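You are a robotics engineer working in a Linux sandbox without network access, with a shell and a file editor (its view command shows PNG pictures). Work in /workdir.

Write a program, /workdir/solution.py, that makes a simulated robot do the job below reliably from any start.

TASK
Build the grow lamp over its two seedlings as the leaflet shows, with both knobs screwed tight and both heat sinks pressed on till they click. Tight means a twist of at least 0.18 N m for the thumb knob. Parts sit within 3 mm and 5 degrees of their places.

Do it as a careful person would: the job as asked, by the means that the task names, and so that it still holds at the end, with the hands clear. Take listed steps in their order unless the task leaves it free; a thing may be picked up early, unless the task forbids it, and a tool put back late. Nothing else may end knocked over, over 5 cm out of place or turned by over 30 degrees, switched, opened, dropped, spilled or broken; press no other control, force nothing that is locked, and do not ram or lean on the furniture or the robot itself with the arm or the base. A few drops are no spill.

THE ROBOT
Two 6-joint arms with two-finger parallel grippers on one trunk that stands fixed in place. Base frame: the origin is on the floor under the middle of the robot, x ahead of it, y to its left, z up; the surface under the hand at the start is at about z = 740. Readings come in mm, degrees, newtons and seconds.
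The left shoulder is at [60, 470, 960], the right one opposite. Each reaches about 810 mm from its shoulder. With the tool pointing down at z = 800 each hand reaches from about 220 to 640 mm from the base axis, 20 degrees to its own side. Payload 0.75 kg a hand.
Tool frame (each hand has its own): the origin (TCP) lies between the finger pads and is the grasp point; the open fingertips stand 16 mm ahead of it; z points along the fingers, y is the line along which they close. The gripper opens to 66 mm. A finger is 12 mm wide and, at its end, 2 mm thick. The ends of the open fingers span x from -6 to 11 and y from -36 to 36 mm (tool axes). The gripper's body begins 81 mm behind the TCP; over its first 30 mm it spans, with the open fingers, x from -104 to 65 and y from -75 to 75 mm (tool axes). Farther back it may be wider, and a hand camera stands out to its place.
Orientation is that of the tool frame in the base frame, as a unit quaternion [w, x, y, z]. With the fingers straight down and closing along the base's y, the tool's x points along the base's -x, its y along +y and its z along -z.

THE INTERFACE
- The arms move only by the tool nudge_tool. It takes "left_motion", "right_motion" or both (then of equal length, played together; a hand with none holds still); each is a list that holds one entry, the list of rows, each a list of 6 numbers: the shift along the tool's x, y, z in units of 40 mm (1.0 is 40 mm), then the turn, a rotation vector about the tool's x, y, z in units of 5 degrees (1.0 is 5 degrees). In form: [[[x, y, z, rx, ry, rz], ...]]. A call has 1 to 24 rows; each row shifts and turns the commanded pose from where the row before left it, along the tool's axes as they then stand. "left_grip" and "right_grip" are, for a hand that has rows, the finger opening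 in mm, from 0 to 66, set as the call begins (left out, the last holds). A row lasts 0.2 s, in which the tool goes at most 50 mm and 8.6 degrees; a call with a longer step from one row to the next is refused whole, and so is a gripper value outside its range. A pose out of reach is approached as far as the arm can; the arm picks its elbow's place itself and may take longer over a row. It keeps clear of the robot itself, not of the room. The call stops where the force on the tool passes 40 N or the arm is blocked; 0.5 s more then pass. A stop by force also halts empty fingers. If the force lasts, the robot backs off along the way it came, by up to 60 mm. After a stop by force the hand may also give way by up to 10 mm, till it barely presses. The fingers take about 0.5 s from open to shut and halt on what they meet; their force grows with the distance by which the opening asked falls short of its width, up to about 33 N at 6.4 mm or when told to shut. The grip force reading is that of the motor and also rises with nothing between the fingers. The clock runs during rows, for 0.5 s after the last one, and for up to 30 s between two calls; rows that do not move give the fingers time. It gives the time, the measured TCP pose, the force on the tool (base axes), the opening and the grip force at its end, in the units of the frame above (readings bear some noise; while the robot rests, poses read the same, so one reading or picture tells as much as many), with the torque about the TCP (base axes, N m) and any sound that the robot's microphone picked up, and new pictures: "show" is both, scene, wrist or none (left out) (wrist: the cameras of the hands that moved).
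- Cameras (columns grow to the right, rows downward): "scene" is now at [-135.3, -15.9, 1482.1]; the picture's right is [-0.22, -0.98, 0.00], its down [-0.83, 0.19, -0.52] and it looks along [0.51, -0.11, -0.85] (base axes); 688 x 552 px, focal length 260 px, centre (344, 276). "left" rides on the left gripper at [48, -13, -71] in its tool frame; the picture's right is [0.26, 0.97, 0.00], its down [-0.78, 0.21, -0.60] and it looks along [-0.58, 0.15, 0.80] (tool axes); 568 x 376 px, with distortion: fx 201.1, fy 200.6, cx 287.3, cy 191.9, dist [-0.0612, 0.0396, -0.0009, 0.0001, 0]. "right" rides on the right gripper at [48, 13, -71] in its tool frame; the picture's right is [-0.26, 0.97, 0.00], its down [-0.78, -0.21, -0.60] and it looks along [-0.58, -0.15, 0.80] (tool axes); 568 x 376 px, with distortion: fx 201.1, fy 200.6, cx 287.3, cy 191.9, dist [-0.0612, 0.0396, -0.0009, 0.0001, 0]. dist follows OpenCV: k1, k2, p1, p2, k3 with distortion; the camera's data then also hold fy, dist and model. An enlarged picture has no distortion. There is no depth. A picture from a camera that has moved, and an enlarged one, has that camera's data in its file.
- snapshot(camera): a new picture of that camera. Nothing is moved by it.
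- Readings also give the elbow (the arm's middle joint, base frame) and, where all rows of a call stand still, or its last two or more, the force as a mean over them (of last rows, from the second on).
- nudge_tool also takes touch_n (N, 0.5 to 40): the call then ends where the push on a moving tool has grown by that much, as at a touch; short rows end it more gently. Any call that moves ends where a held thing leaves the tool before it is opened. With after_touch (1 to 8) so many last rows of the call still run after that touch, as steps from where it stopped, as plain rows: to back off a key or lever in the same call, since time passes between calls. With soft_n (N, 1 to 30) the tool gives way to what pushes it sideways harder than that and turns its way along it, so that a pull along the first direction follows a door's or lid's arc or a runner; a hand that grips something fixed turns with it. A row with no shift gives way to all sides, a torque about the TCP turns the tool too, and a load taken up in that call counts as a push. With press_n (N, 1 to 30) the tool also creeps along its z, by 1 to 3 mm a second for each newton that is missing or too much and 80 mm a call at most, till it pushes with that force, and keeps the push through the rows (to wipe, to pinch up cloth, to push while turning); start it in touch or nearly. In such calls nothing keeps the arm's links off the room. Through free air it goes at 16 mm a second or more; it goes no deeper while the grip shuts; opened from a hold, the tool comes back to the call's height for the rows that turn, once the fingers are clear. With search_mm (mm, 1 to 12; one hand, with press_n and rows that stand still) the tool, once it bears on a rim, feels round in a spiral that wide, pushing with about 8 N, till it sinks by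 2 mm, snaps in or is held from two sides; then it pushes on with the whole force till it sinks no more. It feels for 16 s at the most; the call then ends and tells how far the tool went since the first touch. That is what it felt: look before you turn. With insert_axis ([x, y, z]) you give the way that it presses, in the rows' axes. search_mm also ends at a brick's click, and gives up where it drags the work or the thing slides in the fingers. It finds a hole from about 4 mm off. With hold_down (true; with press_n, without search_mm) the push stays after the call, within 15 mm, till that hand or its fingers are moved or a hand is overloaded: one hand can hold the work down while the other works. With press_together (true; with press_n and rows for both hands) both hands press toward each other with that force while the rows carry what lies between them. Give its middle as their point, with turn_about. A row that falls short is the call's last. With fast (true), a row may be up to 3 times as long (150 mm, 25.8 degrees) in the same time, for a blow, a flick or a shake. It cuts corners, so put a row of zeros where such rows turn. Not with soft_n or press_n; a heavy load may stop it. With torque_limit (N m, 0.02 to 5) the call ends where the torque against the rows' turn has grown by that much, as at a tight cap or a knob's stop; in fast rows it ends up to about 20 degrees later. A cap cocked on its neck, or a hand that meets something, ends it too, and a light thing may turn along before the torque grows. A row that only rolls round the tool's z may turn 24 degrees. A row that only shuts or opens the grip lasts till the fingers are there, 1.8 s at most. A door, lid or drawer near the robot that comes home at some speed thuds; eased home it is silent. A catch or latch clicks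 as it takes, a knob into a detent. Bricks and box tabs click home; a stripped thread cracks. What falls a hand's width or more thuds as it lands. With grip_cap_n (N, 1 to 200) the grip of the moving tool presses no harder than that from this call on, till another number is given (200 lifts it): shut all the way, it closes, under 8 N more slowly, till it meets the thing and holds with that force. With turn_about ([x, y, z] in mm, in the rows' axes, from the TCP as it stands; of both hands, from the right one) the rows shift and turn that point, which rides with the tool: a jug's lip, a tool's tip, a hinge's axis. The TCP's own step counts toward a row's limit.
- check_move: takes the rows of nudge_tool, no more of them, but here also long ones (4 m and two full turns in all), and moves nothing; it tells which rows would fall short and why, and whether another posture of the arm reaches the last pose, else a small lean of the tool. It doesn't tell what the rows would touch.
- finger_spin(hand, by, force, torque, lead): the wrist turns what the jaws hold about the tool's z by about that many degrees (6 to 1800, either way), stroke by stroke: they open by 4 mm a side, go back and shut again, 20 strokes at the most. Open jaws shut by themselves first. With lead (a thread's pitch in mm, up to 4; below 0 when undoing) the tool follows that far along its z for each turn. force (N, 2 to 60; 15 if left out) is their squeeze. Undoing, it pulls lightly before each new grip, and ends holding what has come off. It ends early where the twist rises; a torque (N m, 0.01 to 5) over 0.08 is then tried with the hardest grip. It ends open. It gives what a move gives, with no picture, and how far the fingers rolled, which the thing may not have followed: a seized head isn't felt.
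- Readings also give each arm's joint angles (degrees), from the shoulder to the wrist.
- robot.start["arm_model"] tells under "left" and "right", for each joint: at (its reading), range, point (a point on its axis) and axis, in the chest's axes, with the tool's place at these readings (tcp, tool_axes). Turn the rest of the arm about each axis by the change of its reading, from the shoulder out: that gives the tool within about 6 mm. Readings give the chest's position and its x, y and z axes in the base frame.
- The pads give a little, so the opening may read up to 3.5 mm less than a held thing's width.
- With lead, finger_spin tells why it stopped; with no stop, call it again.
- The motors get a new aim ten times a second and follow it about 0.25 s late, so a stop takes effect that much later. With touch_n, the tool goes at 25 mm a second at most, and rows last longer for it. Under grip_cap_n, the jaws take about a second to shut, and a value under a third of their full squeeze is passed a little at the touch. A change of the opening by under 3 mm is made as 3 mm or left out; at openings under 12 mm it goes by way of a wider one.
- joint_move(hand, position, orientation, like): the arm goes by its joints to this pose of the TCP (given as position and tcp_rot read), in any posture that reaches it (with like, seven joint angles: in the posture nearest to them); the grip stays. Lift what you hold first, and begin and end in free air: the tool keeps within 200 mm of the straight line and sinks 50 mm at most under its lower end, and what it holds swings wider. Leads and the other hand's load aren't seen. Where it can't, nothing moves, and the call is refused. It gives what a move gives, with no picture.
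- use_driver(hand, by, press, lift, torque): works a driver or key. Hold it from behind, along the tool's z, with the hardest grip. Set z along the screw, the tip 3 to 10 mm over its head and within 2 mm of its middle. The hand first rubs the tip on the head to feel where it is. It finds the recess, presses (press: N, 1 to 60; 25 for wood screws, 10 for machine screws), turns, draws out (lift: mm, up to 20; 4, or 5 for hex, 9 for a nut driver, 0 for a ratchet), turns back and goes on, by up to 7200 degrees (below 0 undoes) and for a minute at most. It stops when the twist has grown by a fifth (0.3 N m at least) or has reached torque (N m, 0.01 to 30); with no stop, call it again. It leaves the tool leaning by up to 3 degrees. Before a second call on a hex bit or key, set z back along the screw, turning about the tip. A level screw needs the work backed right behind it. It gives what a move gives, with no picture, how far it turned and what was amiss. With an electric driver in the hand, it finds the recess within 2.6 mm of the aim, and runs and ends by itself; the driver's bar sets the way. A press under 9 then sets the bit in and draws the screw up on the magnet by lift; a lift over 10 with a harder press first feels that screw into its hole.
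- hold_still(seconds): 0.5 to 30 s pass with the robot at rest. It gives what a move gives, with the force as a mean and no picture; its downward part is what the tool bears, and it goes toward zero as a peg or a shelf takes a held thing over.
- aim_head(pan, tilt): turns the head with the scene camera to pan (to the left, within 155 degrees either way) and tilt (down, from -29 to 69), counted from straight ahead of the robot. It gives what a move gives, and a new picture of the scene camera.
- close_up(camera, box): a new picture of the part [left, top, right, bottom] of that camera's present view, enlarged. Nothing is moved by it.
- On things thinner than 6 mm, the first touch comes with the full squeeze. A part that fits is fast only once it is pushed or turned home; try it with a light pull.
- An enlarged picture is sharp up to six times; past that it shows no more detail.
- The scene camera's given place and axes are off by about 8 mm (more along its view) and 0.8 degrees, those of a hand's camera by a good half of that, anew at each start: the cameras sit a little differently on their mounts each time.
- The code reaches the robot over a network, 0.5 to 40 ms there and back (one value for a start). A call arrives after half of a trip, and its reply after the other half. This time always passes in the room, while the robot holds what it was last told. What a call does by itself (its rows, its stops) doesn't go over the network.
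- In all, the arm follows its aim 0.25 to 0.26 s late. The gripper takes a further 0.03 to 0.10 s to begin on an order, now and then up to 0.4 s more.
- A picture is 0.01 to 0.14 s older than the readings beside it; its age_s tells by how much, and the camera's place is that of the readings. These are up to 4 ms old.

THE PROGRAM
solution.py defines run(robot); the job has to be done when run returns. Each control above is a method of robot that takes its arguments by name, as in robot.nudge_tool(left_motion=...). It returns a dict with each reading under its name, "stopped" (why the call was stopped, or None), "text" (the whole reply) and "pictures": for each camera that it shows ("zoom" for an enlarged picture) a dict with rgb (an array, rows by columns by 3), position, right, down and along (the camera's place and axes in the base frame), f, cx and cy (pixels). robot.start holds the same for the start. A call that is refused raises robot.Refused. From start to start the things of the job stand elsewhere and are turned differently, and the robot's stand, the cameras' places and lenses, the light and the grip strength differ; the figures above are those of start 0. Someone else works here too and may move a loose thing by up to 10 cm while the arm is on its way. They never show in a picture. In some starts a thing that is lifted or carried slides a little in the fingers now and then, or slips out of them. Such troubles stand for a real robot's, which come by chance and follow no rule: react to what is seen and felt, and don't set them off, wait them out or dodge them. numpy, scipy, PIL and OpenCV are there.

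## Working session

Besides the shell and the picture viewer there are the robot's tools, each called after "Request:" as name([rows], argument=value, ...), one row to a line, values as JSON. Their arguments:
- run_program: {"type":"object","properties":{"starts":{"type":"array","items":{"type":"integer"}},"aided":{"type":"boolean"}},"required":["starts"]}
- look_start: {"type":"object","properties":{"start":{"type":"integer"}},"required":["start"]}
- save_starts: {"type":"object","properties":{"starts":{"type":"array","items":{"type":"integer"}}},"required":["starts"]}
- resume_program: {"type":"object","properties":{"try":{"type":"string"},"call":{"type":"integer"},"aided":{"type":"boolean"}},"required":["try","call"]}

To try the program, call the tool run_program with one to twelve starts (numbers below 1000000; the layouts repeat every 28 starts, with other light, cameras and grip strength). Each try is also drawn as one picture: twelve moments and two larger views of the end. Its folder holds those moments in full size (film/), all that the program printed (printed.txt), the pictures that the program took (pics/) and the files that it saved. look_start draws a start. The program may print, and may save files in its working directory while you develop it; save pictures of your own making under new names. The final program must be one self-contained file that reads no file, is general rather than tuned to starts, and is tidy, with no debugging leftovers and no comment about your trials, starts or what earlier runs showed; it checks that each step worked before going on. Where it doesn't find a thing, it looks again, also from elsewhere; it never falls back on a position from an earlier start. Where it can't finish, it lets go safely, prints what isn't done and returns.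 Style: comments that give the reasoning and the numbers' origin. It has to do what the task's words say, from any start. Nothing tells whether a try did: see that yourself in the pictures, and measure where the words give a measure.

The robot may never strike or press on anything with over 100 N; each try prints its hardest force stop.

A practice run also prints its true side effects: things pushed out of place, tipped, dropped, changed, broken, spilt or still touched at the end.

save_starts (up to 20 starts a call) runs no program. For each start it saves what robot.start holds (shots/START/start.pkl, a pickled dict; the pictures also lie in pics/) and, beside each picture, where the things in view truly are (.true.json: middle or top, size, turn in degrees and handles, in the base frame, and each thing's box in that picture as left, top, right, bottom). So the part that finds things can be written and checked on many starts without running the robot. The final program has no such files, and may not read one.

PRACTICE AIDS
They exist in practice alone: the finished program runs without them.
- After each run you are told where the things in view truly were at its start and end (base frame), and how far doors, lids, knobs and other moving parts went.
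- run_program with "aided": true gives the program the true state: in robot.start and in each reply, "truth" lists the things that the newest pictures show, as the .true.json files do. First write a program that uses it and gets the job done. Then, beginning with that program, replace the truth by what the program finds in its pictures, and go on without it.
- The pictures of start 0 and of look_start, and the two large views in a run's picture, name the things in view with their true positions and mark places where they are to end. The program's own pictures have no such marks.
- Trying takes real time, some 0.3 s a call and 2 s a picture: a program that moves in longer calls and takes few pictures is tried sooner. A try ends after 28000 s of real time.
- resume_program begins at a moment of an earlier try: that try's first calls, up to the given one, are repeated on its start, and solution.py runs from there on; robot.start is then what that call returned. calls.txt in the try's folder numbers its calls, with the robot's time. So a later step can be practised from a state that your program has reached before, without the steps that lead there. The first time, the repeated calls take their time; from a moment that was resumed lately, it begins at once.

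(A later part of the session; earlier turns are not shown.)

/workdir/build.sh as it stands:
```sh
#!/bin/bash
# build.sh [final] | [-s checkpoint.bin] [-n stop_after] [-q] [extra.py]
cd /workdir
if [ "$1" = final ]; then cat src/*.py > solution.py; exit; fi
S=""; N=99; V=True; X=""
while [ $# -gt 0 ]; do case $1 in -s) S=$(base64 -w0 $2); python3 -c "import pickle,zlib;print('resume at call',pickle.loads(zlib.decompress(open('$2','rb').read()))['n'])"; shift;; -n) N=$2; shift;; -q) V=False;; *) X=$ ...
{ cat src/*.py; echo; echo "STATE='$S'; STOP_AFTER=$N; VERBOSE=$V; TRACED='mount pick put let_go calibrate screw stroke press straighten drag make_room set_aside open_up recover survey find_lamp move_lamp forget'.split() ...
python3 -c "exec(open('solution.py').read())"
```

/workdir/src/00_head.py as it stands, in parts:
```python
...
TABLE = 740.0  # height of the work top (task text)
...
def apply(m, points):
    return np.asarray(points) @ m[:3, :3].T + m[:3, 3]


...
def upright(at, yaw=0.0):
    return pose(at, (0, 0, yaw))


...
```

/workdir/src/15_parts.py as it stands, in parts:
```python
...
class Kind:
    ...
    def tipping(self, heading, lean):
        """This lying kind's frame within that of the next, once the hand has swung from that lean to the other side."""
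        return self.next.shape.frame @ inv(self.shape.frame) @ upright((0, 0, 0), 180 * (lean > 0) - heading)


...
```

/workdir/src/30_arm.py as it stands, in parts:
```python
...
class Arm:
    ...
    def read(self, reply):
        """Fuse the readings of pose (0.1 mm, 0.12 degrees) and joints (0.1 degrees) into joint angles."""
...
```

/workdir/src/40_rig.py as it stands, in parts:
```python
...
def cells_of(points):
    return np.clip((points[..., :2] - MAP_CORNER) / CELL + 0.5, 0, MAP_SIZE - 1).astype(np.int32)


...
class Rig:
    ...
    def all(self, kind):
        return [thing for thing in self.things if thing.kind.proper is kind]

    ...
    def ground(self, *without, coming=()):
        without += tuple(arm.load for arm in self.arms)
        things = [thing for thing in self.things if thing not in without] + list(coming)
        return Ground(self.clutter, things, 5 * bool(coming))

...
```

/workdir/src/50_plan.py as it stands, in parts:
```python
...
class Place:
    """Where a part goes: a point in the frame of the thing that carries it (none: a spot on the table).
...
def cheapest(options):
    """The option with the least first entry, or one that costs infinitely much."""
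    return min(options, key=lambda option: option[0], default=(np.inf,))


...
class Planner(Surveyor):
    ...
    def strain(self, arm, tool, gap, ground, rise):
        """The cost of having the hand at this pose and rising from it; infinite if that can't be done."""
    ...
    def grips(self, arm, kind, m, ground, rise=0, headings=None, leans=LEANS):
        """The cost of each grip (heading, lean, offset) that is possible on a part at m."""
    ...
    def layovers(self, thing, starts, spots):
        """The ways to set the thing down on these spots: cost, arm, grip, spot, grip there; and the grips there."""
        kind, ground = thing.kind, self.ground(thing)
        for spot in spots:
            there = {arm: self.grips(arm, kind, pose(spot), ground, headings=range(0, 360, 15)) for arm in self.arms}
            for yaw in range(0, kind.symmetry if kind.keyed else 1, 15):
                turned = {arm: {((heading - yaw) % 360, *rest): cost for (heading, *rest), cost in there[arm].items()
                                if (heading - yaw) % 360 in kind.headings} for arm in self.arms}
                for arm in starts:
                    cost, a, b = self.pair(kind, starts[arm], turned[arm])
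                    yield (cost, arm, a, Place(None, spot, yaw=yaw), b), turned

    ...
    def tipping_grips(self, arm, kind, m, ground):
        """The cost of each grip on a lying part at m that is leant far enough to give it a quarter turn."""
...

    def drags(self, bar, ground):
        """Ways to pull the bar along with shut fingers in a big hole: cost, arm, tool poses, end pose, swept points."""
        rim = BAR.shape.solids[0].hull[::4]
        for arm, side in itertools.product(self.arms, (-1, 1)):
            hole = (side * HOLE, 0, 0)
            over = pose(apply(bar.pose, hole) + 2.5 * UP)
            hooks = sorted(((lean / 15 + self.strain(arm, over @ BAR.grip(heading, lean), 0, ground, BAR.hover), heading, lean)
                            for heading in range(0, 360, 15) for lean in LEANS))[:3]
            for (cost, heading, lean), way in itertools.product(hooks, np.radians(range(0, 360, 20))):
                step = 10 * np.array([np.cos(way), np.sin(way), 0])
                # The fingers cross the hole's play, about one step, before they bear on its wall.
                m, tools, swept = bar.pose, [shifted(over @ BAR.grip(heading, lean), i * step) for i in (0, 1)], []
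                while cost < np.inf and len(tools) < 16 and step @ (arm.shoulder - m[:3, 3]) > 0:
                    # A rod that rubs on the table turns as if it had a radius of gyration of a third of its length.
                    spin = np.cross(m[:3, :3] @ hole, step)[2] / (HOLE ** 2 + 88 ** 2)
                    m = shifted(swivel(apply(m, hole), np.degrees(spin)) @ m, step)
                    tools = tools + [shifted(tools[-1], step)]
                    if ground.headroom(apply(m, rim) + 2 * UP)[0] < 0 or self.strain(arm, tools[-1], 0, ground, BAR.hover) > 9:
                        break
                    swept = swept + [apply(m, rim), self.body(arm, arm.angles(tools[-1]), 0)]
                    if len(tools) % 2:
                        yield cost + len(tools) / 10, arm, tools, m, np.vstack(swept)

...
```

```bash
cd /workdir && cp -r src dev/src_v10 && python3 - <<'E'
import re
p='src/50_plan.py'
s=open(p).read()
old=s[s.index("        kind, ground = thing.kind, self.ground(thing)\n        bare = self.table & (ground.wide"):s.index("    def drags(self")]
new='''        kind, ground, moves = thing.kind, self.ground(thing), []
        goal, starts = kind.next, {arm: self.tipping_grips(arm, kind, thing.pose, ground) for arm in self.arms}
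        if not any(starts.values()):
            goal, starts = kind, {arm: self.grips(arm, kind, thing.pose, ground) for arm in self.arms}
        bare = self.table & (ground.wide < TABLE + 1)
        spots = [Place(None, spot, yaw=yaw) for spot in self.spots(thing) for yaw in range(0, 360, 20)
                 if bare[tuple(cells_of(apply(upright(spot, yaw), goal.shape.hull)).T)].all()]
        onward = {spot: min([np.inf if goal is kind else 12] + [
            cost for arm in self.arms if goal is not kind.proper
            for cost in self.tipping_grips(arm, goal, spot.pose, ground).values()]) for spot in spots}
        for arm, costs in starts.items():
            # What can be done with the part afterwards depends on the lean alone.
            by_lean = {grip[1]: grip for grip in sorted(costs, key=costs.get, reverse=True)}
            for grip, spot in itertools.product(by_lean.values(), spots):
                change = np.eye(4) if goal is kind else kind.tipping(*grip[:2])
                cost = self.strain(arm, spot.pose @ change @ kind.grip(*grip), goal.opening, ground, goal.hover)
                moves.append((costs[grip] + cost + onward[spot], arm, grip, goal, change, spot))
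        return cheapest(moves)

'''
print(old)
open('dev/old_righting.txt','w').write(old)
open('dev/new_righting.txt','w').write(new)
E
cat dev/f4.py
```

```text
        kind, ground = thing.kind, self.ground(thing)
        bare = self.table & (ground.wide < TABLE + 1)
        for goal in (kind.next, kind):
            spots = [Place(None, spot, yaw=yaw) for spot in self.spots(thing) for yaw in range(0, 360, 20)
                     if bare[tuple(cells_of(apply(upright(spot, yaw), goal.shape.hull)).T)].all()]
            onward = {spot: min([np.inf if goal is kind else 12] + [
                cost for arm in self.arms if goal is not kind.proper
                for cost in self.tipping_grips(arm, goal, spot.pose, ground).values()]) for spot in spots}
            moves = []
            for arm in self.arms:
                starts = (self.grips if goal is kind else self.tipping_grips)(arm, kind, thing.pose, ground)
                # What can be done with the part afterwards depends on the lean alone.
                by_lean = {grip[1]: grip for grip in sorted(starts, key=starts.get, reverse=True)}
                for grip, spot in itertools.product(by_lean.values(), spots):
                    change = np.eye(4) if goal is kind else kind.tipping(*grip[:2])
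                    cost = self.strain(arm, spot.pose @ change @ kind.grip(*grip), goal.opening, ground, goal.hover)
                    moves.append((starts[grip] + cost + onward[spot], arm, grip, goal, change, spot))
            if cheapest(moves)[0] < np.inf:
                break
        return cheapest(moves)


"""Dry run of righting: python3 f4.py seed count"""
__name__='x'; exec(open('/workdir/dev/f1.py').read())
rng=np.random.default_rng(int(sys.argv[1]))
for it in range(int(sys.argv[2])):
    n=int(rng.integers(28)); g=world(n,1); K=SMALL[it%6 if len(sys.argv)<4 else int(sys.argv[3])]; t=g.loose(K)[rng.integers(2)]; kind=K.falls[rng.integers(len(K.falls))]
    if K not in (POT,POST):
        for o in g.loose(SAUCER,POT,POST,BAR): g.things.remove(o)
        L=g.lamp()[:6]
        for o in L: o.fitted=True
        g.things+=L
    else: g.things.remove(g.all(SAUCER)[0])
    gr=g.ground(t)
    for _ in range(200):
        m=upright((*(t.at[:2]+rng.normal(0,90 if K is POST else 50,2)),TABLE),rng.uniform(-180,180)); h=apply(m,np.linspace(kind.shape.hull,kind.shape.hull*(0,1,1),9).reshape(-1,3))
        if gr.tops[tuple(cells_of(h).T)].max()<TABLE+1 and g.table[tuple(cells_of(h).T)].all(): break
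    t.kind,t.pose=kind,m; S.calls=S.rows=0; S.out='%2d %s/%d %s %d:'%(n,K.name,round(tilt_of(kind.shape.frame)),m[:2,3].round(),yaw_of(m)); t0=time.time()
    try:
        for a in g.arms: g.park(a)
        g.persist(lambda: t.kind is K or g.make_room([t])); S.out+=' -> %s'%t.at.round()
    except RuntimeError: S.out+=' XXX'
    except Exception as e: S.out+=' XXX '+(str(e) if isinstance(e,Trouble) else traceback.format_exc())
    print(S.out,'| %.0fs'%(time.time()-t0),flush=True)
```

```bash
cd /workdir && rm dev/old_righting.txt dev/new_righting.txt && ./build.sh && cd dev && export OMP_NUM_THREADS=1 && (python3 f1.py 5 $(seq 0 13) > /tmp/f1a.txt 2>&1 &) && python3 f1.py 5 $(seq 14 27) > /tmp/f1b.txt 2>&1; sleep 20; cut -c1-260 /tmp/f1a.txt /tmp/f1b.txt | tail -40
```

```text
 0 sau:r0 pot:r15 pot:l10 pos:l0> pos:r0 pos:l20 bar:r15@60 kno:r0/r0:71 kno:r0> kno:l0/l0:71 sha:r0 sha:r20 mod:r0 mod:l15 sin:r0 press:r0 sin:r20 press:l15 | 504 calls 3404 rows 25s
 1 sau:l0 pot:l5 pot:l30? pos:l0? pot:l30 pos:l30 pos:l0 bar:l30@60 kno:r10/r10:108 kno:r15> kno:l0/l0:71 sha:r20 sha:r40 mod:l15 mod:l30 sin:r20? sin:r20 press:l15 sin:l15 press:l0 | 524 calls 3630 rows 26s
 2 sau:r0 drag:r30 pot:r15 pot:l0 sin:r0> pos:l0? pos:l0> pos:r0 pos:l5 bar:r20@60 kno:r0/r0:71 kno:r10> kno:l0/l0:71 sha:r0 sha:r20 mod:r0 mod:l10 sin:r0? sin:r0 press:r5 sin:l10 press:l10 | 524 calls 3511 rows 41s
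 3 sau:l0 pot:l0 pot:l0 pos:l15 pos:l0? pos:l0 bar:l10 kno:r10/r15:122 kno:r0> kno:l0/l0:71 sha:l15 sha:r5> sha:l0 mod:l0 mod:l0 sin:r25 press:l5 sin:r15> sin:l0 press:l0 | 576 calls 3881 rows 29s
 4 sau:l0 pot:l10 pot:l0 pos:l15? pos:l15 pos:l0? pos:l0 bar:l10? bar:l30@60 kno:r20/r20:138 kno:r25> kno:l0/l0:71 sha:r30 sha:l35 mod:l10 mod:l30 sin:l5 press:l5 sin:r10> sin:l0 press:l0 | 573 calls 3745 rows 26s
 5 sau:r0 pot:r5 pot:l15 pos:l0? pos:l0> pos:r0 pos:l5? pos:l5 bar:r15@30? bar:r20@30 kno:r0/r0:71 kno:r25/l10:123 sha:r0 sha:r10? sha:r15 mod:r0 mod:l20 sin:r5 press:r0 sin:r20 press:r10 | 543 calls 3712 rows 35s
 6 sau:l0 drag:l50 pot:l0 pot:l0 mod:l5? pos:l15 pos:l5? pos:l5 bar:l20? bar:l25 kno:r15? kno:r20/r20:122 kno:r30> kno:l0/l0:71 sha:l5 sha:r5> sha:l0 mod:l10 mod:l30 sin:l15? sin:r30 press:l5 sin:l0 press:l0 | 569 calls 3836 rows 34s
 7 sau:r0 pot:l20 pot:l0 pos:l5> pos:r0 pos:l20 bar:r30@60 kno:r0/r0:71 kno:r0> kno:l0/l0:71 sha:r0 sha:r20 mod:r0 mod:l10 sin:r0? sin:r0 press:r5 sin:r20 press:l10 | 506 calls 3507 rows 26s
 8 sau:l5 drag:r70 pot:l15 pot:l0 mod:r0> pos:l0? pos:l0> pos:r0 pos:l5 bar:r20 kno:r0/r0:71 kno:r5> kno:l0/l0:71 sha:r10 sha:r35 mod:r10 mod:l5 sin:r10? sin:r10 press:r10 sin:l25 press:l5 | 535 calls 3637 rows 42s
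 9 sau:l0 drag:l10 pot:l5 pot:l0 mod:r0> pos:l30? pos:l30 pos:l0? pos:l0 bar:l20@60 kno:r25/r30:138 kno:l0/l0:71 sha:r35 sha:r30> sha:l0 mod:l15 mod:l0 sin:l20 press:l15 sin:r20> sin:l0 press:l0 | 593 calls 3894 rows 30s
10 sau:r0 pot:l25 pot:l5 pos:l0? pos:l0> pos:r0 pos:l10 bar:r20@60 kno:r0/r0:71 kno:r0> kno:l0/l0:71 sha:r0 sha:r25 mod:r0 mod:l15 sin:r0? sin:r0 press:r0 sin:r25 press:l15 | 512 calls 3514 rows 33s
11 sau:r0 pot:l25 pot:l5 mod:l0> kno:l45> pos:l0> pos:r0 pos:l10 bar:l35@30 kno:r0/r0:71 kno:l0/l0:71 sha:r5 sha:r35 mod:r5 mod:l10 sin:r0? sin:r0 press:r5 sin:r20? sin:r20 press:l10 | 527 calls 3572 rows 37s
12 sau:l0 drag:l10 pot:l15 pot:l15 pos:l0> pos:r15 pos:l5 bar:l30@60 kno:r15/r25:122 kno:r30> kno:l0/l0:71 sha:r25 sha:r50 mod:l20 mod:r0> mod:l5 sin:r30? sin:r30 press:l25 sin:r0? sin:r0> sin:l5 press:l5 | 598 calls 4037 rows 30s
13 sau:r0 pot:l10 pot:r35 pos:l0> pos:r0 pos:l10 bar:r25@30 kno:r0/r0:71 kno:r25/l10:113 sha:r5 sha:r10 mod:r0 mod:r10 sin:r0? sin:r0 press:r0 sin:r10? sin:r10 press:r10 | 526 calls 3579 rows 27s
14 sau:l0 pos:l0> drag:l50 pot:l5 pot:l0 pos:l30 pos:l0 bar:l15@60 kno:r30/l30:164 kno:r15> kno:l0/l0:71 sha:r40 sha:r5> sha:l0 mod:l15 mod:l0 sin:l30 press:l15 sin:l30? sin:l30 press:l0 | 606 calls 3937 rows 28s
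15 sau:l5 drag:r50 pot:l15 pot:l0 sin:r0> pos:l0? pos:l0? pos:l0> pos:r0 pos:l0 bar:r25@30 kno:r0/r0:71 kno:r0> kno:l0/l0:71 sha:r5 sha:r30? sha:r35 mod:l25 mod:l5 sin:r5 press:r10 sin:r30 press:l5 | 539 calls 3674 rows 46s
16 sau:l0 drag:l10 pot:l5 pot:l0 sha:r0> sin:r5> pos:l30 pos:l15? pos:l15 bar:l15 kno:r0/r0:71 kno:r15> kno:l0/l0:71 sha:l15 sha:r40 mod:l15 mod:l25 sin:r15 press:l15 sin:r0? sin:r0> sin:l0 press:l0 | 543 calls 3571 rows 44s
17 sau:l0 sha:r0> drag:r130 pot:l15 pot:l10 pos:l0? pos:l0> pos:r0 pos:l15? pos:l20 bar:r25 kno:r0/r0:71 kno:r5? kno:r0> kno:l0/l0:71 sha:r10 sha:r35 mod:r15 mod:l0 sin:r15 press:r15 sin:r0? sin:r0> sin:l0 press:l5 | 554 calls 3764 rows 43s
18 sau:l5 pot:l15 pot:l0 pos:l0? pos:l0> pos:r0 pos:l5? pos:l0 bar:l30 kno:r0/r0:71 kno:r0> kno:l0/l0:71 sha:r10 sha:r30 mod:r10 mod:l5 sin:r10? sin:r10 press:r15 sin:r35 press:l5 | 506 calls 3407 rows 33s
19 sau:r0 drag:r50 pot:l25 pot:l5 mod:l0> pos:l20> pos:r0 pos:l35? pos:l35 bar:r15@30? bar:r20@30 kno:r0/r0:71 kno:r10> kno:l0/l0:71 sha:r0 sha:r20 mod:r0 mod:l10 sin:r5 press:r5 sin:r25 press:l15 | 528 calls 3594 rows 34s
20 sau:l20 drag:l30 pot:l25 pos:l5? pos:l5> pot:l20 pos:r0 pos:l0 bar:l20@60? bar:l25@60 kno:r10/r5:108 kno:r20> kno:l0/l0:71 sha:r15 sha:r35 mod:r15 mod:l15 sin:r15? sin:r15 press:r20 sin:r35 press:l15 | 554 calls 3856 rows 28s
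21 sau:r0 pot:l0 pot:l0? pot:l0> pot:r0 sin:r0? sin:r0> pos:l0> pos:r0 pos:l0 bar:l15@60 kno:r0/r0:71 mod:r15> kno:r50? kno:r50/l0:72 sha:r0 sha:r20 mod:r0 mod:l10 sin:r0 press:r0 sin:r25? sin:r25 press:l10 | 550 calls 3728 rows 47s
22 sau:l0 drag:l70 pot:l0 pot:l0 mod:r0> pos:l25 pos:l0 bar:l5 kno:r10/r15:122 kno:r10> kno:l0/l0:71 sha:r25 sha:r25> sha:l0 mod:l5 mod:r0> mod:l0 sin:l10 press:l10 sin:l25? sin:l30 press:l0 | 587 calls 3866 rows 36s
23 sau:l0 drag:l50 pot:l10 pot:l0 kno:r0> pos:l35 pos:l0? pos:l0 bar:l25 kno:r0/r0:71 kno:r0> kno:l0/l0:71 sha:r15 sha:r35 mod:r15 mod:l0 sin:r15 press:r15 sin:r35 press:l0 | 512 calls 3464 rows 31s
24 sau:l0 pot:l0 pot:l0 mod:l0> pos:l10 pos:l0? pos:l0 bar:l5 kno:r10/r15:122 kno:r25> kno:l0/l0:71 sha:r25 sha:r50 mod:l0 mod:l35 sin:l5? sin:l10 press:l0 sin:r0? sin:r0> sin:l0 press:l0 | 573 calls 3796 rows 34s
25 sau:r0 drag:r50 pot:r10 pos:l0> pot:l30 mod:r0> kno:r0> pos:r0 pos:l25 bar:r15 kno:r0/r0:71 kno:r5/r10:108 sha:r0 sha:r10? sha:r15 mod:r0 mod:r5 sin:r0? sin:r0 press:r0 sin:r20 press:r0 | 568 calls 3802 rows 44s
26 sau:l0 drag:l50 pot:l0 pot:l0 sha:r0> pos:l15 pos:l0? pos:l0 bar:l10 kno:r15/r15:138 kno:r20> kno:l0/l0:71 sha:l20 sha:r0> sha:l0 mod:l5 mod:r50 sin:l5? sin:l5 press:l5 sin:r5> sin:l0 press:l0 | 617 calls 4091 rows 36s
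27 sau:r20 sha:r5> drag:r130 pot:l5> pot:r10 pot:l30 kno:r0> pos:l15? pos:l20> pos:r5 pos:l35? pos:l35 bar:r35 kno:r5/r10:108 kno:l25/l30:163 sha:r15 sha:r35 mod:r20 mod:l35 sin:r20 press:r20 sin:r0> sin:l35 press:r40 | 703 calls 4689 rows 40s
```

```bash
cd /workdir && ./build.sh && tail -5 solution.py | cut -c1-200 && cat dev/wrap.py | head -80
```

```text
    return r
Arm.follow=follow
def experiment(g):
    try: g.build()
    finally: g.withdraw(); P('doubts',g.doubts); print('doubts',g.doubts,'fitted',sum(t.fitted for t in g.things))


# ================================================================ development wrapper
import sys, pickle, time, base64, zlib, traceback, functools
np.set_printoptions(precision=2, suppress=True, linewidth=220)
KINDS={k.name:k for k in (BASE,SAUCER,BAR,POST,POT,SHADE,MODULE,KNOB,SINK,HOLDER)}
KINDS.update({'%s/%d'%(k.name,round(tilt_of(f.shape.frame))):f for k in list(KINDS.values()) for f in k.falls})
KEY={k:n for n,k in KINDS.items()}
NAMES={'lamp base':BASE,'pot saucer':SAUCER,'lamp bar':BAR,'square post':POST,'seedling pot':POT,'lamp shade':SHADE,'light module':MODULE,'thumb knob':KNOB,'heat sink':SINK,'post holder':HOLDER}
class DEV: out=None; n=0; t=0; depth=0; fits=[]; g=None; done=[]; log=[]; last=None; truth=None; pics=0
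def P(*a): print('%4d %5.0f '%(DEV.n,DEV.t)+'  '*DEV.depth+' '.join(map(str,a)),file=DEV.out,flush=True)
def v6(m): return np.r_[m[:3,3],turn_of(m[:3,:3])]
def kname(shape): return next((n for n,k in KINDS.items() if k.shape is shape),'?')
def brief(x):
    if isinstance(x,Arm): return x.name[0].upper()
    if isinstance(x,Thing): return '%s%s'%(KEY[x.kind],x.at.round().astype(int))
    if isinstance(x,Kind): return KEY.get(x,x.name)
    if isinstance(x,Place): return ('place' if x.carrier else 'spot')+str(x.pose[:3,3].round().astype(int))
    if isinstance(x,np.ndarray) and x.shape==(4,4): return str(x[:3,3].round(1))
    if isinstance(x,(tuple,list)): return '('+','.join(map(brief,x))+')'
    if isinstance(x,float): return '%.2f'%x
    return str(x)
def traced(cls,name,inline=False):
    f=getattr(cls,name)
    @functools.wraps(f)
    def w(self,*a,**k):
        if not inline: P(name,*map(brief,a))
        DEV.depth+=1
        try: r=f(self,*a,**k)
        except Trouble as e:
            if not hasattr(e,'told'): e.told=1; P('TROUBLE',e)
            raise
        finally: DEV.depth-=1
        if inline: P(name,*map(brief,a),'->',brief(r))
        elif r is False: P('-> False')
        return r
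    setattr(cls,name,w)
_call=Rig.call
def call(self,name,**k):
    DEV.n+=1; r=_call(self,name,**k)
    if 'time' in r: DEV.t=r['time']
    if 'left_position' in r: DEV.last=r
    DEV.log.append((name,k,{a:b for a,b in r.items() if a not in('pictures','truth')},[(a.q.copy(),a.aim) for a in self.arms]))
    extra=[l for l in r.get('text','').split('\n') if re.search('heard|reach',l) and 'none' not in l.lower()]
    if r.get('stopped') or extra: P('!!',name,r.get('stopped'),extra)
    return r
Rig.call=call
_fit=fit
def fit(views,shape,start,freedom,spans=(2.5,1.5,1.,.7),others=(),prior=None,frame=np.eye(4)):
    r=_fit(views,shape,start,freedom,spans,others,prior,frame); ref=getattr(DEV,'ref',None); ref=start if ref is None else ref
    i=len(DEV.fits); v=views[0]
    if hasattr(v,'tool'):
        P('fit#%d %s %.2f'%(i,kname(shape),r[1]),r[0][:3,3],'yaw %.1f tilt %.1f'%(yaw_of(r[0]),tilt_of(r[0])),'d',v6(inv(ref@frame)@r[0]@frame).round(1))
        DEV.fits.append(dict(n=DEV.n,png=cv2.imencode('.png',v.rgb)[1],blocked=cv2.imencode('.png',v.blocked)[1],f=v.f,middle=v.middle,camera=v.camera,tool=v.tool,kind=kname(shape),ref=ref,start=start,args=getattr(DEV,'args',None),freedom=freedom,others=[(kname(s),m) for s,m in others],frame=frame,result=r))
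    return r
_locate=locate
def locate(views,shape,m,extent,*a,**k):
    DEV.ref=m; DEV.args=extent
    try: return _locate(views,shape,m,extent,*a,**k)
    finally: DEV.ref=DEV.args=None
_line,_glide,_grip=Arm.line,Arm.glide,Arm.grip
def rt(arm,e,at):
    u=at[:2]-arm.shoulder[:2]; u=u/norm(u); return np.array([e[:2]@u,e[1]*u[0]-e[0]*u[1],e[2]]).round(1)
def line(self,goal,*a,**k):
    r=_line(self,goal,*a,**k); p=self.hold[:3,3] if self.load else np.zeros(3)
    if VERBOSE: P('line z%.1f'%goal[2,3],'err',rt(self,apply(self.tool,p)-apply(goal,p),goal[:3,3]),turn_of(self.tool[:3,:3]@goal[:3,:3].T).round(1),'F',DEV.last[self.name+'_force'],self.gap)
    return r
def glide(self,goal,point=(0,0,0),*a,**k):
    n=DEV.n; r=_glide(self,goal,point,*a,**k)
    if VERBOSE: P('glide %d'%(DEV.n-n),'err',rt(self,apply(self.tool,point)-apply(goal,point),goal[:3,3]),turn_of(self.tool[:3,:3]@goal[:3,:3].T).round(1))
    return r
def grip(self,*a,**k):
    r=_grip(self,*a,**k)
    if VERBOSE: P('grip',a,r,DEV.last[self.name+'_finger_force'])
    return r
Arm.line,Arm.glide,Arm.grip=line,glide,grip
for n_ in TRACED:
    if hasattr(Builder,n_): traced(Builder,n_)
for n_ in ('plan','sits','tap','plan_righting'): traced(Builder,n_,True)
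def state(g):
```

Request:
run_program(starts=[39,43,57,61,62,63,64,65])

```text
start 39: the program ran to its end; ended at 1312 s after 774 calls; force stops 0; side effects: none; picture: runs/035_start39/film.png
truly, at the start (base frame, mm): lamp base middle [444.0, -23.0, 759.0], turned -86.0 degrees; pot saucer middle [308.0, 9.0, 757.0], turned -84.0 degrees; lamp bar middle [555.0, 10.0, 747.0], turned -90.0 degrees; square post middle [528.0, 207.0, 832.0], turned -100.0 degrees; seedling pot middle [497.0, 300.0, 780.0], turned -82.0 degrees; lamp shade middle [508.0, -208.0, 762.0], turned 117.0 degrees; light module middle [416.0, 172.0, 749.0], turned -29.0 degrees; square post middle [593.0, 196.0, 832.0], turned -100.0 degrees; seedling pot middle [326.0, 212.0, 780.0], turned -158.0 degrees; lamp shade middle [467.0, -329.0, 762.0], turned 97.0 degrees; light module middle [285.0, 145.0, 749.0], turned 60.0 degrees; thumb knob middle [613.0, 1.0, 753.0], turned -105.0 degrees; heat sink middle [305.0, -140.0, 755.0], turned -102.0 degrees; thumb knob middle [598.0, -297.0, 753.0], turned -125.0 degrees; heat sink middle [349.0, -218.0, 755.0], turned 135.0 degrees; post holder middle [561.0, 202.0, 754.0], turned -100.0 degrees
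truly, at the end (base frame, mm): lamp base middle [444.0, -23.0, 759.0], turned -86.0 degrees; pot saucer middle [445.0, -22.0, 771.0], turned -86.0 degrees; lamp bar middle [444.0, -22.0, 901.0], turned -86.0 degrees; square post middle [436.0, 95.0, 836.0], turned -177.0 degrees; seedling pot middle [449.0, -74.0, 798.0], turned -153.0 degrees; lamp shade middle [447.0, -75.0, 904.0], turned 123.0 degrees; light module middle [447.0, -74.0, 928.0], turned 66.0 degrees; square post middle [451.0, -141.0, 836.0], turned -178.0 degrees; seedling pot middle [442.0, 29.0, 798.0], turned -154.0 degrees; lamp shade middle [441.0, 30.0, 904.0], turned -167.0 degrees; light module middle [442.0, 29.0, 928.0], turned 110.0 degrees; thumb knob middle [436.0, 95.0, 921.0], turned -125.0 degrees; heat sink middle [441.0, 30.0, 935.0], turned -87.0 degrees; thumb knob middle [451.0, -141.0, 921.0], turned -115.0 degrees; heat sink middle [447.0, -75.0, 935.0], turned 93.0 degrees; float keeper middle [315.0, -455.0, 747.0], turned 90.0 degrees
truly, parts that move: brown carton right bottom flap turns from 90 (shut) to 0 (open) degrees: -0 at the start, -0 to -0 on the way, -0 at the end
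doubts [] fitted 15

start 43: the program ran to its end; ended at 1464 s after 941 calls; force stops 0; side effects: none; picture: runs/035_start43/film.png
truly, at the start (base frame, mm): lamp base middle [446.0, 12.0, 759.0], turned -96.0 degrees; pot saucer middle [325.0, 10.0, 757.0], turned -90.0 degrees; lamp bar middle [573.0, 16.0, 747.0], turned -82.0 degrees; square post middle [496.0, 218.0, 832.0], turned -95.0 degrees; seedling pot middle [298.0, 228.0, 780.0], turned -175.0 degrees; lamp shade middle [350.0, -282.0, 762.0], turned 125.0 degrees; light module middle [310.0, 161.0, 749.0], turned -44.0 degrees; square post middle [562.0, 212.0, 832.0], turned -95.0 degrees; seedling pot middle [426.0, 299.0, 780.0], turned -168.0 degrees; lamp shade middle [698.0, -180.0, 762.0], turned 56.0 degrees; light module middle [256.0, 156.0, 749.0], turned 104.0 degrees; thumb knob middle [275.0, -153.0, 753.0], turned 0.0 degrees; heat sink middle [519.0, -196.0, 755.0], turned -41.0 degrees; thumb knob middle [568.0, -304.0, 753.0], turned 101.0 degrees; heat sink middle [415.0, -191.0, 755.0], turned -57.0 degrees; post holder middle [529.0, 215.0, 754.0], turned -95.0 degrees
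truly, at the end (base frame, mm): lamp base middle [446.0, 12.0, 759.0], turned -96.0 degrees; pot saucer middle [446.0, 11.0, 771.0], turned -96.0 degrees; lamp bar middle [447.0, 12.0, 901.0], turned -96.0 degrees; square post middle [433.0, -105.0, 836.0], turned -98.0 degrees; seedling pot middle [453.0, 63.0, 798.0], turned 179.0 degrees; lamp shade middle [453.0, 63.0, 904.0], turned 14.0 degrees; light module middle [453.0, 63.0, 928.0], turned -51.0 degrees; square post middle [459.0, 129.0, 836.0], turned -98.0 degrees; seedling pot middle [441.0, -41.0, 798.0], turned 110.0 degrees; lamp shade middle [441.0, -41.0, 904.0], turned 80.0 degrees; light module middle [441.0, -41.0, 928.0], turned -111.0 degrees; thumb knob middle [459.0, 129.0, 921.0], turned 43.0 degrees; heat sink middle [441.0, -41.0, 935.0], turned 84.0 degrees; thumb knob middle [433.0, -105.0, 921.0], turned 122.0 degrees; heat sink middle [453.0, 63.0, 935.0], turned 83.0 degrees; float ring middle [315.0, -505.0, 747.0], turned 90.0 degrees
truly, parts that move: brown carton right bottom flap turns from 90 (shut) to 0 (open) degrees: -0 at the start, -0 to -0 on the way, -0 at the end
Mishap: the post does not go in
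doubts [] fitted 15

start 57: the program ran to its end; ended at 1341 s after 806 calls; force stops 0; side effects: none; picture: runs/035_start57/film.png
truly, at the start (base frame, mm): lamp base middle [452.0, 69.0, 759.0], turned -89.0 degrees; pot saucer middle [332.0, 22.0, 757.0], turned -94.0 degrees; lamp bar middle [560.0, 70.0, 747.0], turned -93.0 degrees; square post middle [506.0, 252.0, 832.0], turned -86.0 degrees; seedling pot middle [579.0, 323.0, 780.0], turned 5.0 degrees; lamp shade middle [612.0, -265.0, 762.0], turned -177.0 degrees; light module middle [338.0, 357.0, 749.0], turned 132.0 degrees; square post middle [572.0, 256.0, 832.0], turned -86.0 degrees; seedling pot middle [313.0, 215.0, 780.0], turned 146.0 degrees; lamp shade middle [363.0, -255.0, 762.0], turned 131.0 degrees; light module middle [360.0, -156.0, 749.0], turned 130.0 degrees; thumb knob middle [578.0, -131.0, 753.0], turned 29.0 degrees; heat sink middle [463.0, -161.0, 755.0], turned 65.0 degrees; thumb knob middle [647.0, -193.0, 753.0], turned -163.0 degrees; heat sink middle [289.0, -121.0, 755.0], turned 81.0 degrees; post holder middle [539.0, 254.0, 754.0], turned -86.0 degrees
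truly, at the end (base frame, mm): lamp base middle [452.0, 69.0, 759.0], turned -89.0 degrees; pot saucer middle [453.0, 69.0, 771.0], turned -89.0 degrees; lamp bar middle [453.0, 69.0, 901.0], turned -88.0 degrees; square post middle [455.0, -49.0, 836.0], turned -90.0 degrees; seedling pot middle [455.0, 17.0, 798.0], turned 141.0 degrees; lamp shade middle [454.0, 18.0, 904.0], turned -128.0 degrees; light module middle [452.0, 121.0, 928.0], turned 164.0 degrees; square post middle [449.0, 187.0, 836.0], turned -90.0 degrees; seedling pot middle [452.0, 121.0, 798.0], turned 147.0 degrees; lamp shade middle [452.0, 121.0, 904.0], turned -81.0 degrees; thumb knob middle [449.0, 187.0, 921.0], turned 97.0 degrees; heat sink middle [454.0, 18.0, 935.0], turned 91.0 degrees; thumb knob middle [455.0, -49.0, 921.0], turned -160.0 degrees; heat sink middle [452.0, 121.0, 935.0], turned 92.0 degrees; float ring middle [315.0, -455.0, 747.0], turned 90.0 degrees; float keeper middle [315.0, -405.0, 747.0], turned 90.0 degrees
truly, parts that move: brown carton right bottom flap turns from 90 (shut) to 0 (open) degrees: -0 at the start, -0 to -0 on the way, -0 at the end
doubts [] fitted 15

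start 61: the program ran to its end; ended at 1530 s after 915 calls; force stops 0; side effects: none; picture: runs/035_start61/film.png
truly, at the start (base frame, mm): lamp base middle [435.0, -81.0, 759.0], turned -92.0 degrees; pot saucer middle [302.0, -116.0, 757.0], turned -95.0 degrees; lamp bar middle [571.0, -92.0, 747.0], turned -86.0 degrees; square post middle [457.0, 108.0, 832.0], turned -82.0 degrees; seedling pot middle [310.0, 194.0, 780.0], turned -42.0 degrees; lamp shade middle [649.0, -401.0, 762.0], turned 75.0 degrees; light module middle [509.0, 177.0, 749.0], turned 140.0 degrees; square post middle [522.0, 118.0, 832.0], turned -82.0 degrees; seedling pot middle [326.0, 55.0, 780.0], turned -122.0 degrees; lamp shade middle [471.0, -338.0, 762.0], turned 178.0 degrees; light module middle [295.0, -304.0, 749.0], turned -38.0 degrees; thumb knob middle [440.0, -404.0, 753.0], turned 28.0 degrees; heat sink middle [543.0, -421.0, 755.0], turned -162.0 degrees; thumb knob middle [347.0, -422.0, 753.0], turned 116.0 degrees; heat sink middle [368.0, -276.0, 755.0], turned -135.0 degrees; humidifier tank middle [485.0, -532.0, 790.0], turned 90.0 degrees
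truly, at the end (base frame, mm): lamp base middle [435.0, -81.0, 759.0], turned -92.0 degrees; pot saucer middle [436.0, -82.0, 771.0], turned -92.0 degrees; lamp bar middle [436.0, -81.0, 901.0], turned -92.0 degrees; square post middle [439.0, 37.0, 836.0], turned -93.0 degrees; seedling pot middle [435.0, -134.0, 798.0], turned -70.0 degrees; lamp shade middle [435.0, -133.0, 904.0], turned 58.0 degrees; light module middle [435.0, -134.0, 928.0], turned 96.0 degrees; square post middle [431.0, -199.0, 836.0], turned -94.0 degrees; seedling pot middle [438.0, -29.0, 798.0], turned -139.0 degrees; lamp shade middle [438.0, -30.0, 904.0], turned -153.0 degrees; light module middle [439.0, -30.0, 928.0], turned -130.0 degrees; thumb knob middle [439.0, 37.0, 921.0], turned -85.0 degrees; heat sink middle [435.0, -133.0, 935.0], turned 88.0 degrees; thumb knob middle [432.0, -199.0, 921.0], turned 128.0 degrees; heat sink middle [438.0, -30.0, 935.0], turned -92.0 degrees; filter cartridge middle [325.0, -502.0, 756.0], turned 90.0 degrees
truly, parts that move: brown carton back bottom flap turns from 90 (shut) to 0 (open) degrees: 0 at the start, 0 to 0 on the way, 0 at the end
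Mishap: the right hand does not get to its place
Mishap: the heat sink slipped out of the fingers
doubts [] fitted 15

start 62: the program ran to its end; ended at 1476 s after 886 calls; force stops 0; side effects: none; picture: runs/035_start62/film.png
truly, at the start (base frame, mm): lamp base middle [447.0, 113.0, 759.0], turned -96.0 degrees; pot saucer middle [315.0, 184.0, 757.0], turned -83.0 degrees; lamp bar middle [586.0, 81.0, 747.0], turned -99.0 degrees; square post middle [545.0, 304.0, 832.0], turned -96.0 degrees; seedling pot middle [298.0, 364.0, 780.0], turned 16.0 degrees; lamp shade middle [468.0, -230.0, 762.0], turned -113.0 degrees; light module middle [642.0, 372.0, 749.0], turned -60.0 degrees; square post middle [611.0, 297.0, 832.0], turned -96.0 degrees; seedling pot middle [446.0, 342.0, 780.0], turned 155.0 degrees; lamp shade middle [307.0, -52.0, 762.0], turned -103.0 degrees; light module middle [328.0, -171.0, 749.0], turned -44.0 degrees; thumb knob middle [634.0, -99.0, 753.0], turned -84.0 degrees; heat sink middle [394.0, -117.0, 755.0], turned 0.0 degrees; thumb knob middle [491.0, -75.0, 753.0], turned 38.0 degrees; heat sink middle [328.0, 34.0, 755.0], turned -43.0 degrees; post holder middle [578.0, 301.0, 754.0], turned -96.0 degrees
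truly, at the end (base frame, mm): lamp base middle [447.0, 113.0, 759.0], turned -96.0 degrees; pot saucer middle [448.0, 113.0, 771.0], turned -96.0 degrees; lamp bar middle [448.0, 113.0, 901.0], turned -95.0 degrees; square post middle [459.0, 231.0, 836.0], turned -96.0 degrees; seedling pot middle [454.0, 166.0, 798.0], turned 10.0 degrees; lamp shade middle [443.0, 62.0, 904.0], turned 43.0 degrees; light module middle [454.0, 165.0, 928.0], turned -84.0 degrees; square post middle [436.0, -5.0, 836.0], turned 173.0 degrees; seedling pot middle [443.0, 62.0, 798.0], turned 73.0 degrees; lamp shade middle [453.0, 165.0, 904.0], turned -95.0 degrees; thumb knob middle [458.0, 231.0, 921.0], turned -4.0 degrees; heat sink middle [443.0, 62.0, 935.0], turned -96.0 degrees; thumb knob middle [436.0, -5.0, 921.0], turned 19.0 degrees; heat sink middle [453.0, 165.0, 935.0], turned 85.0 degrees; float ring middle [315.0, -405.0, 747.0], turned 90.0 degrees; float keeper middle [315.0, -355.0, 747.0], turned 90.0 degrees
doubts [] fitted 15

start 63: the program ran to its end; ended at 1297 s after 766 calls; force stops 0; side effects: none; picture: runs/035_start63/film.png
truly, at the start (base frame, mm): lamp base middle [437.0, -20.0, 759.0], turned -91.0 degrees; pot saucer middle [318.0, -30.0, 757.0], turned -89.0 degrees; lamp bar middle [596.0, -31.0, 747.0], turned -95.0 degrees; square post middle [537.0, 156.0, 832.0], turned -86.0 degrees; seedling pot middle [452.0, 192.0, 780.0], turned -169.0 degrees; lamp shade middle [302.0, -305.0, 762.0], turned -37.0 degrees; light module middle [321.0, 107.0, 749.0], turned -151.0 degrees; square post middle [603.0, 161.0, 832.0], turned -86.0 degrees; seedling pot middle [553.0, 233.0, 780.0], turned -102.0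 degrees; lamp shade middle [684.0, -322.0, 762.0], turned 156.0 degrees; light module middle [333.0, -215.0, 749.0], turned 71.0 degrees; thumb knob middle [569.0, -247.0, 753.0], turned 169.0 degrees; heat sink middle [381.0, -290.0, 755.0], turned -158.0 degrees; thumb knob middle [477.0, -284.0, 753.0], turned -176.0 degrees; heat sink middle [535.0, -353.0, 755.0], turned -11.0 degrees; post holder middle [570.0, 158.0, 754.0], turned -86.0 degrees
truly, at the end (base frame, mm): lamp base middle [437.0, -20.0, 759.0], turned -91.0 degrees; pot saucer middle [436.0, -20.0, 771.0], turned -91.0 degrees; lamp bar middle [438.0, -21.0, 901.0], turned -91.0 degrees; square post middle [439.0, 98.0, 836.0], turned 178.0 degrees; seedling pot middle [439.0, 32.0, 798.0], turned -140.0 degrees; lamp shade middle [436.0, -73.0, 904.0], turned -22.0 degrees; light module middle [439.0, 30.0, 928.0], turned 119.0 degrees; square post middle [434.0, -138.0, 836.0], turned -93.0 degrees; seedling pot middle [436.0, -72.0, 798.0], turned -119.0 degrees; lamp shade middle [439.0, 30.0, 904.0], turned -148.0 degrees; light module middle [436.0, -73.0, 928.0], turned 24.0 degrees; thumb knob middle [434.0, -138.0, 921.0], turned 167.0 degrees; heat sink middle [436.0, -73.0, 935.0], turned -92.0 degrees; thumb knob middle [439.0, 98.0, 921.0], turned -100.0 degrees; heat sink middle [439.0, 30.0, 935.0], turned 88.0 degrees; filter cartridge middle [325.0, -452.0, 756.0], turned 90.0 degrees
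truly, parts that move: brown carton right bottom flap turns from 90 (shut) to 0 (open) degrees: -0 at the start, -0 to -0 on the way, -0 at the end
doubts [] fitted 15

start 64: the program ran to its end; ended at 1427 s after 852 calls; force stops 0; side effects: none; picture: runs/035_start64/film.png
truly, at the start (base frame, mm): lamp base middle [451.0, 15.0, 759.0], turned -91.0 degrees; pot saucer middle [322.0, 21.0, 757.0], turned -88.0 degrees; lamp bar middle [598.0, -35.0, 747.0], turned -94.0 degrees; square post middle [497.0, 201.0, 832.0], turned -93.0 degrees; seedling pot middle [410.0, 237.0, 780.0], turned -172.0 degrees; lamp shade middle [485.0, -321.0, 762.0], turned 14.0 degrees; light module middle [275.0, 209.0, 749.0], turned 78.0 degrees; square post middle [563.0, 197.0, 832.0], turned -93.0 degrees; seedling pot middle [544.0, 292.0, 780.0], turned 95.0 degrees; lamp shade middle [700.0, -201.0, 762.0], turned 26.0 degrees; light module middle [454.0, -161.0, 749.0], turned 23.0 degrees; thumb knob middle [508.0, -258.0, 753.0], turned 147.0 degrees; heat sink middle [389.0, -252.0, 755.0], turned -110.0 degrees; thumb knob middle [611.0, -225.0, 753.0], turned -133.0 degrees; heat sink middle [342.0, -130.0, 755.0], turned -130.0 degrees; post holder middle [530.0, 199.0, 754.0], turned -93.0 degrees
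truly, at the end (base frame, mm): lamp base middle [451.0, 15.0, 759.0], turned -91.0 degrees; pot saucer middle [451.0, 14.0, 771.0], turned -91.0 degrees; lamp bar middle [450.0, 15.0, 901.0], turned -91.0 degrees; square post middle [453.0, 133.0, 836.0], turned -92.0 degrees; seedling pot middle [450.0, -37.0, 798.0], turned -161.0 degrees; lamp shade middle [452.0, 67.0, 904.0], turned -172.0 degrees; light module middle [451.0, 67.0, 928.0], turned 118.0 degrees; square post middle [448.0, -103.0, 836.0], turned 177.0 degrees; seedling pot middle [453.0, 66.0, 798.0], turned -12.0 degrees; lamp shade middle [449.0, -37.0, 904.0], turned 54.0 degrees; light module middle [449.0, -37.0, 928.0], turned -70.0 degrees; thumb knob middle [452.0, 133.0, 921.0], turned 139.0 degrees; heat sink middle [452.0, 67.0, 935.0], turned -92.0 degrees; thumb knob middle [448.0, -103.0, 921.0], turned -133.0 degrees; heat sink middle [449.0, -37.0, 935.0], turned -92.0 degrees; float ring middle [315.0, -505.0, 747.0], turned 90.0 degrees
truly, parts that move: brown carton right bottom flap turns from 90 (shut) to 0 (open) degrees: -0 at the start, -0 to -0 on the way, -0 at the end
doubts [] fitted 15

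start 65: the program ran to its end; ended at 2806 s after 1002 calls; force stops 0; side effects: gl led0 on the floor; picture: runs/035_start65/film.png
truly, at the start (base frame, mm): lamp base middle [495.0, 110.0, 759.0], turned -90.0 degrees; pot saucer middle [367.0, 100.0, 757.0], turned -86.0 degrees; lamp bar middle [628.0, 130.0, 747.0], turned -87.0 degrees; square post middle [539.0, 339.0, 832.0], turned -109.0 degrees; seedling pot middle [351.0, 290.0, 780.0], turned 122.0 degrees; lamp shade middle [616.0, -60.0, 762.0], turned -98.0 degrees; light module middle [372.0, 414.0, 749.0], turned 107.0 degrees; square post middle [601.0, 317.0, 832.0], turned -109.0 degrees; seedling pot middle [445.0, 381.0, 780.0], turned 62.0 degrees; lamp shade middle [537.0, -108.0, 762.0], turned 52.0 degrees; light module middle [458.0, -70.0, 749.0], turned -156.0 degrees; thumb knob middle [321.0, -61.0, 753.0], turned 84.0 degrees; heat sink middle [397.0, -83.0, 755.0], turned -86.0 degrees; thumb knob middle [489.0, -188.0, 753.0], turned -23.0 degrees; heat sink middle [621.0, -162.0, 755.0], turned -170.0 degrees; post holder middle [570.0, 328.0, 754.0], turned -109.0 degrees
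truly, at the end (base frame, mm): lamp base middle [495.0, 110.0, 759.0], turned -90.0 degrees; pot saucer middle [496.0, 110.0, 771.0], turned -90.0 degrees; lamp bar middle [619.0, 137.0, 747.0], turned -83.0 degrees; square post middle [495.0, 199.0, 782.0], turned 97.0 degrees; seedling pot middle [496.0, 162.0, 798.0], turned 108.0 degrees; lamp shade middle [616.0, -60.0, 762.0], turned -98.0 degrees; light module middle [-54.0, 90.0, 13.0], turned 59.0 degrees; square post middle [612.0, 314.0, 832.0], turned -109.0 degrees; seedling pot middle [496.0, 59.0, 798.0], turned 174.0 degrees; lamp shade middle [537.0, -108.0, 762.0], turned 52.0 degrees; light module middle [335.0, -2.0, 749.0], turned -141.0 degrees; thumb knob middle [321.0, -61.0, 753.0], turned 84.0 degrees; heat sink middle [397.0, -83.0, 755.0], turned -86.0 degrees; thumb knob middle [489.0, -188.0, 753.0], turned -23.0 degrees; heat sink middle [621.0, -162.0, 755.0], turned -170.0 degrees; float ring middle [365.0, -405.0, 747.0], turned 90.0 degrees
truly, parts that move: brown carton right bottom flap turns from 90 (shut) to 0 (open) degrees: -0 at the start, -0 to -0 on the way, -0 at the end
Mishap: the pot slipped out of the fingers
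Mishap: the post slipped out of the fingers
Mishap: the post is not seen where it was put
doubts [] fitted 4
FAILED Trouble('the same step is tried over and over')
```

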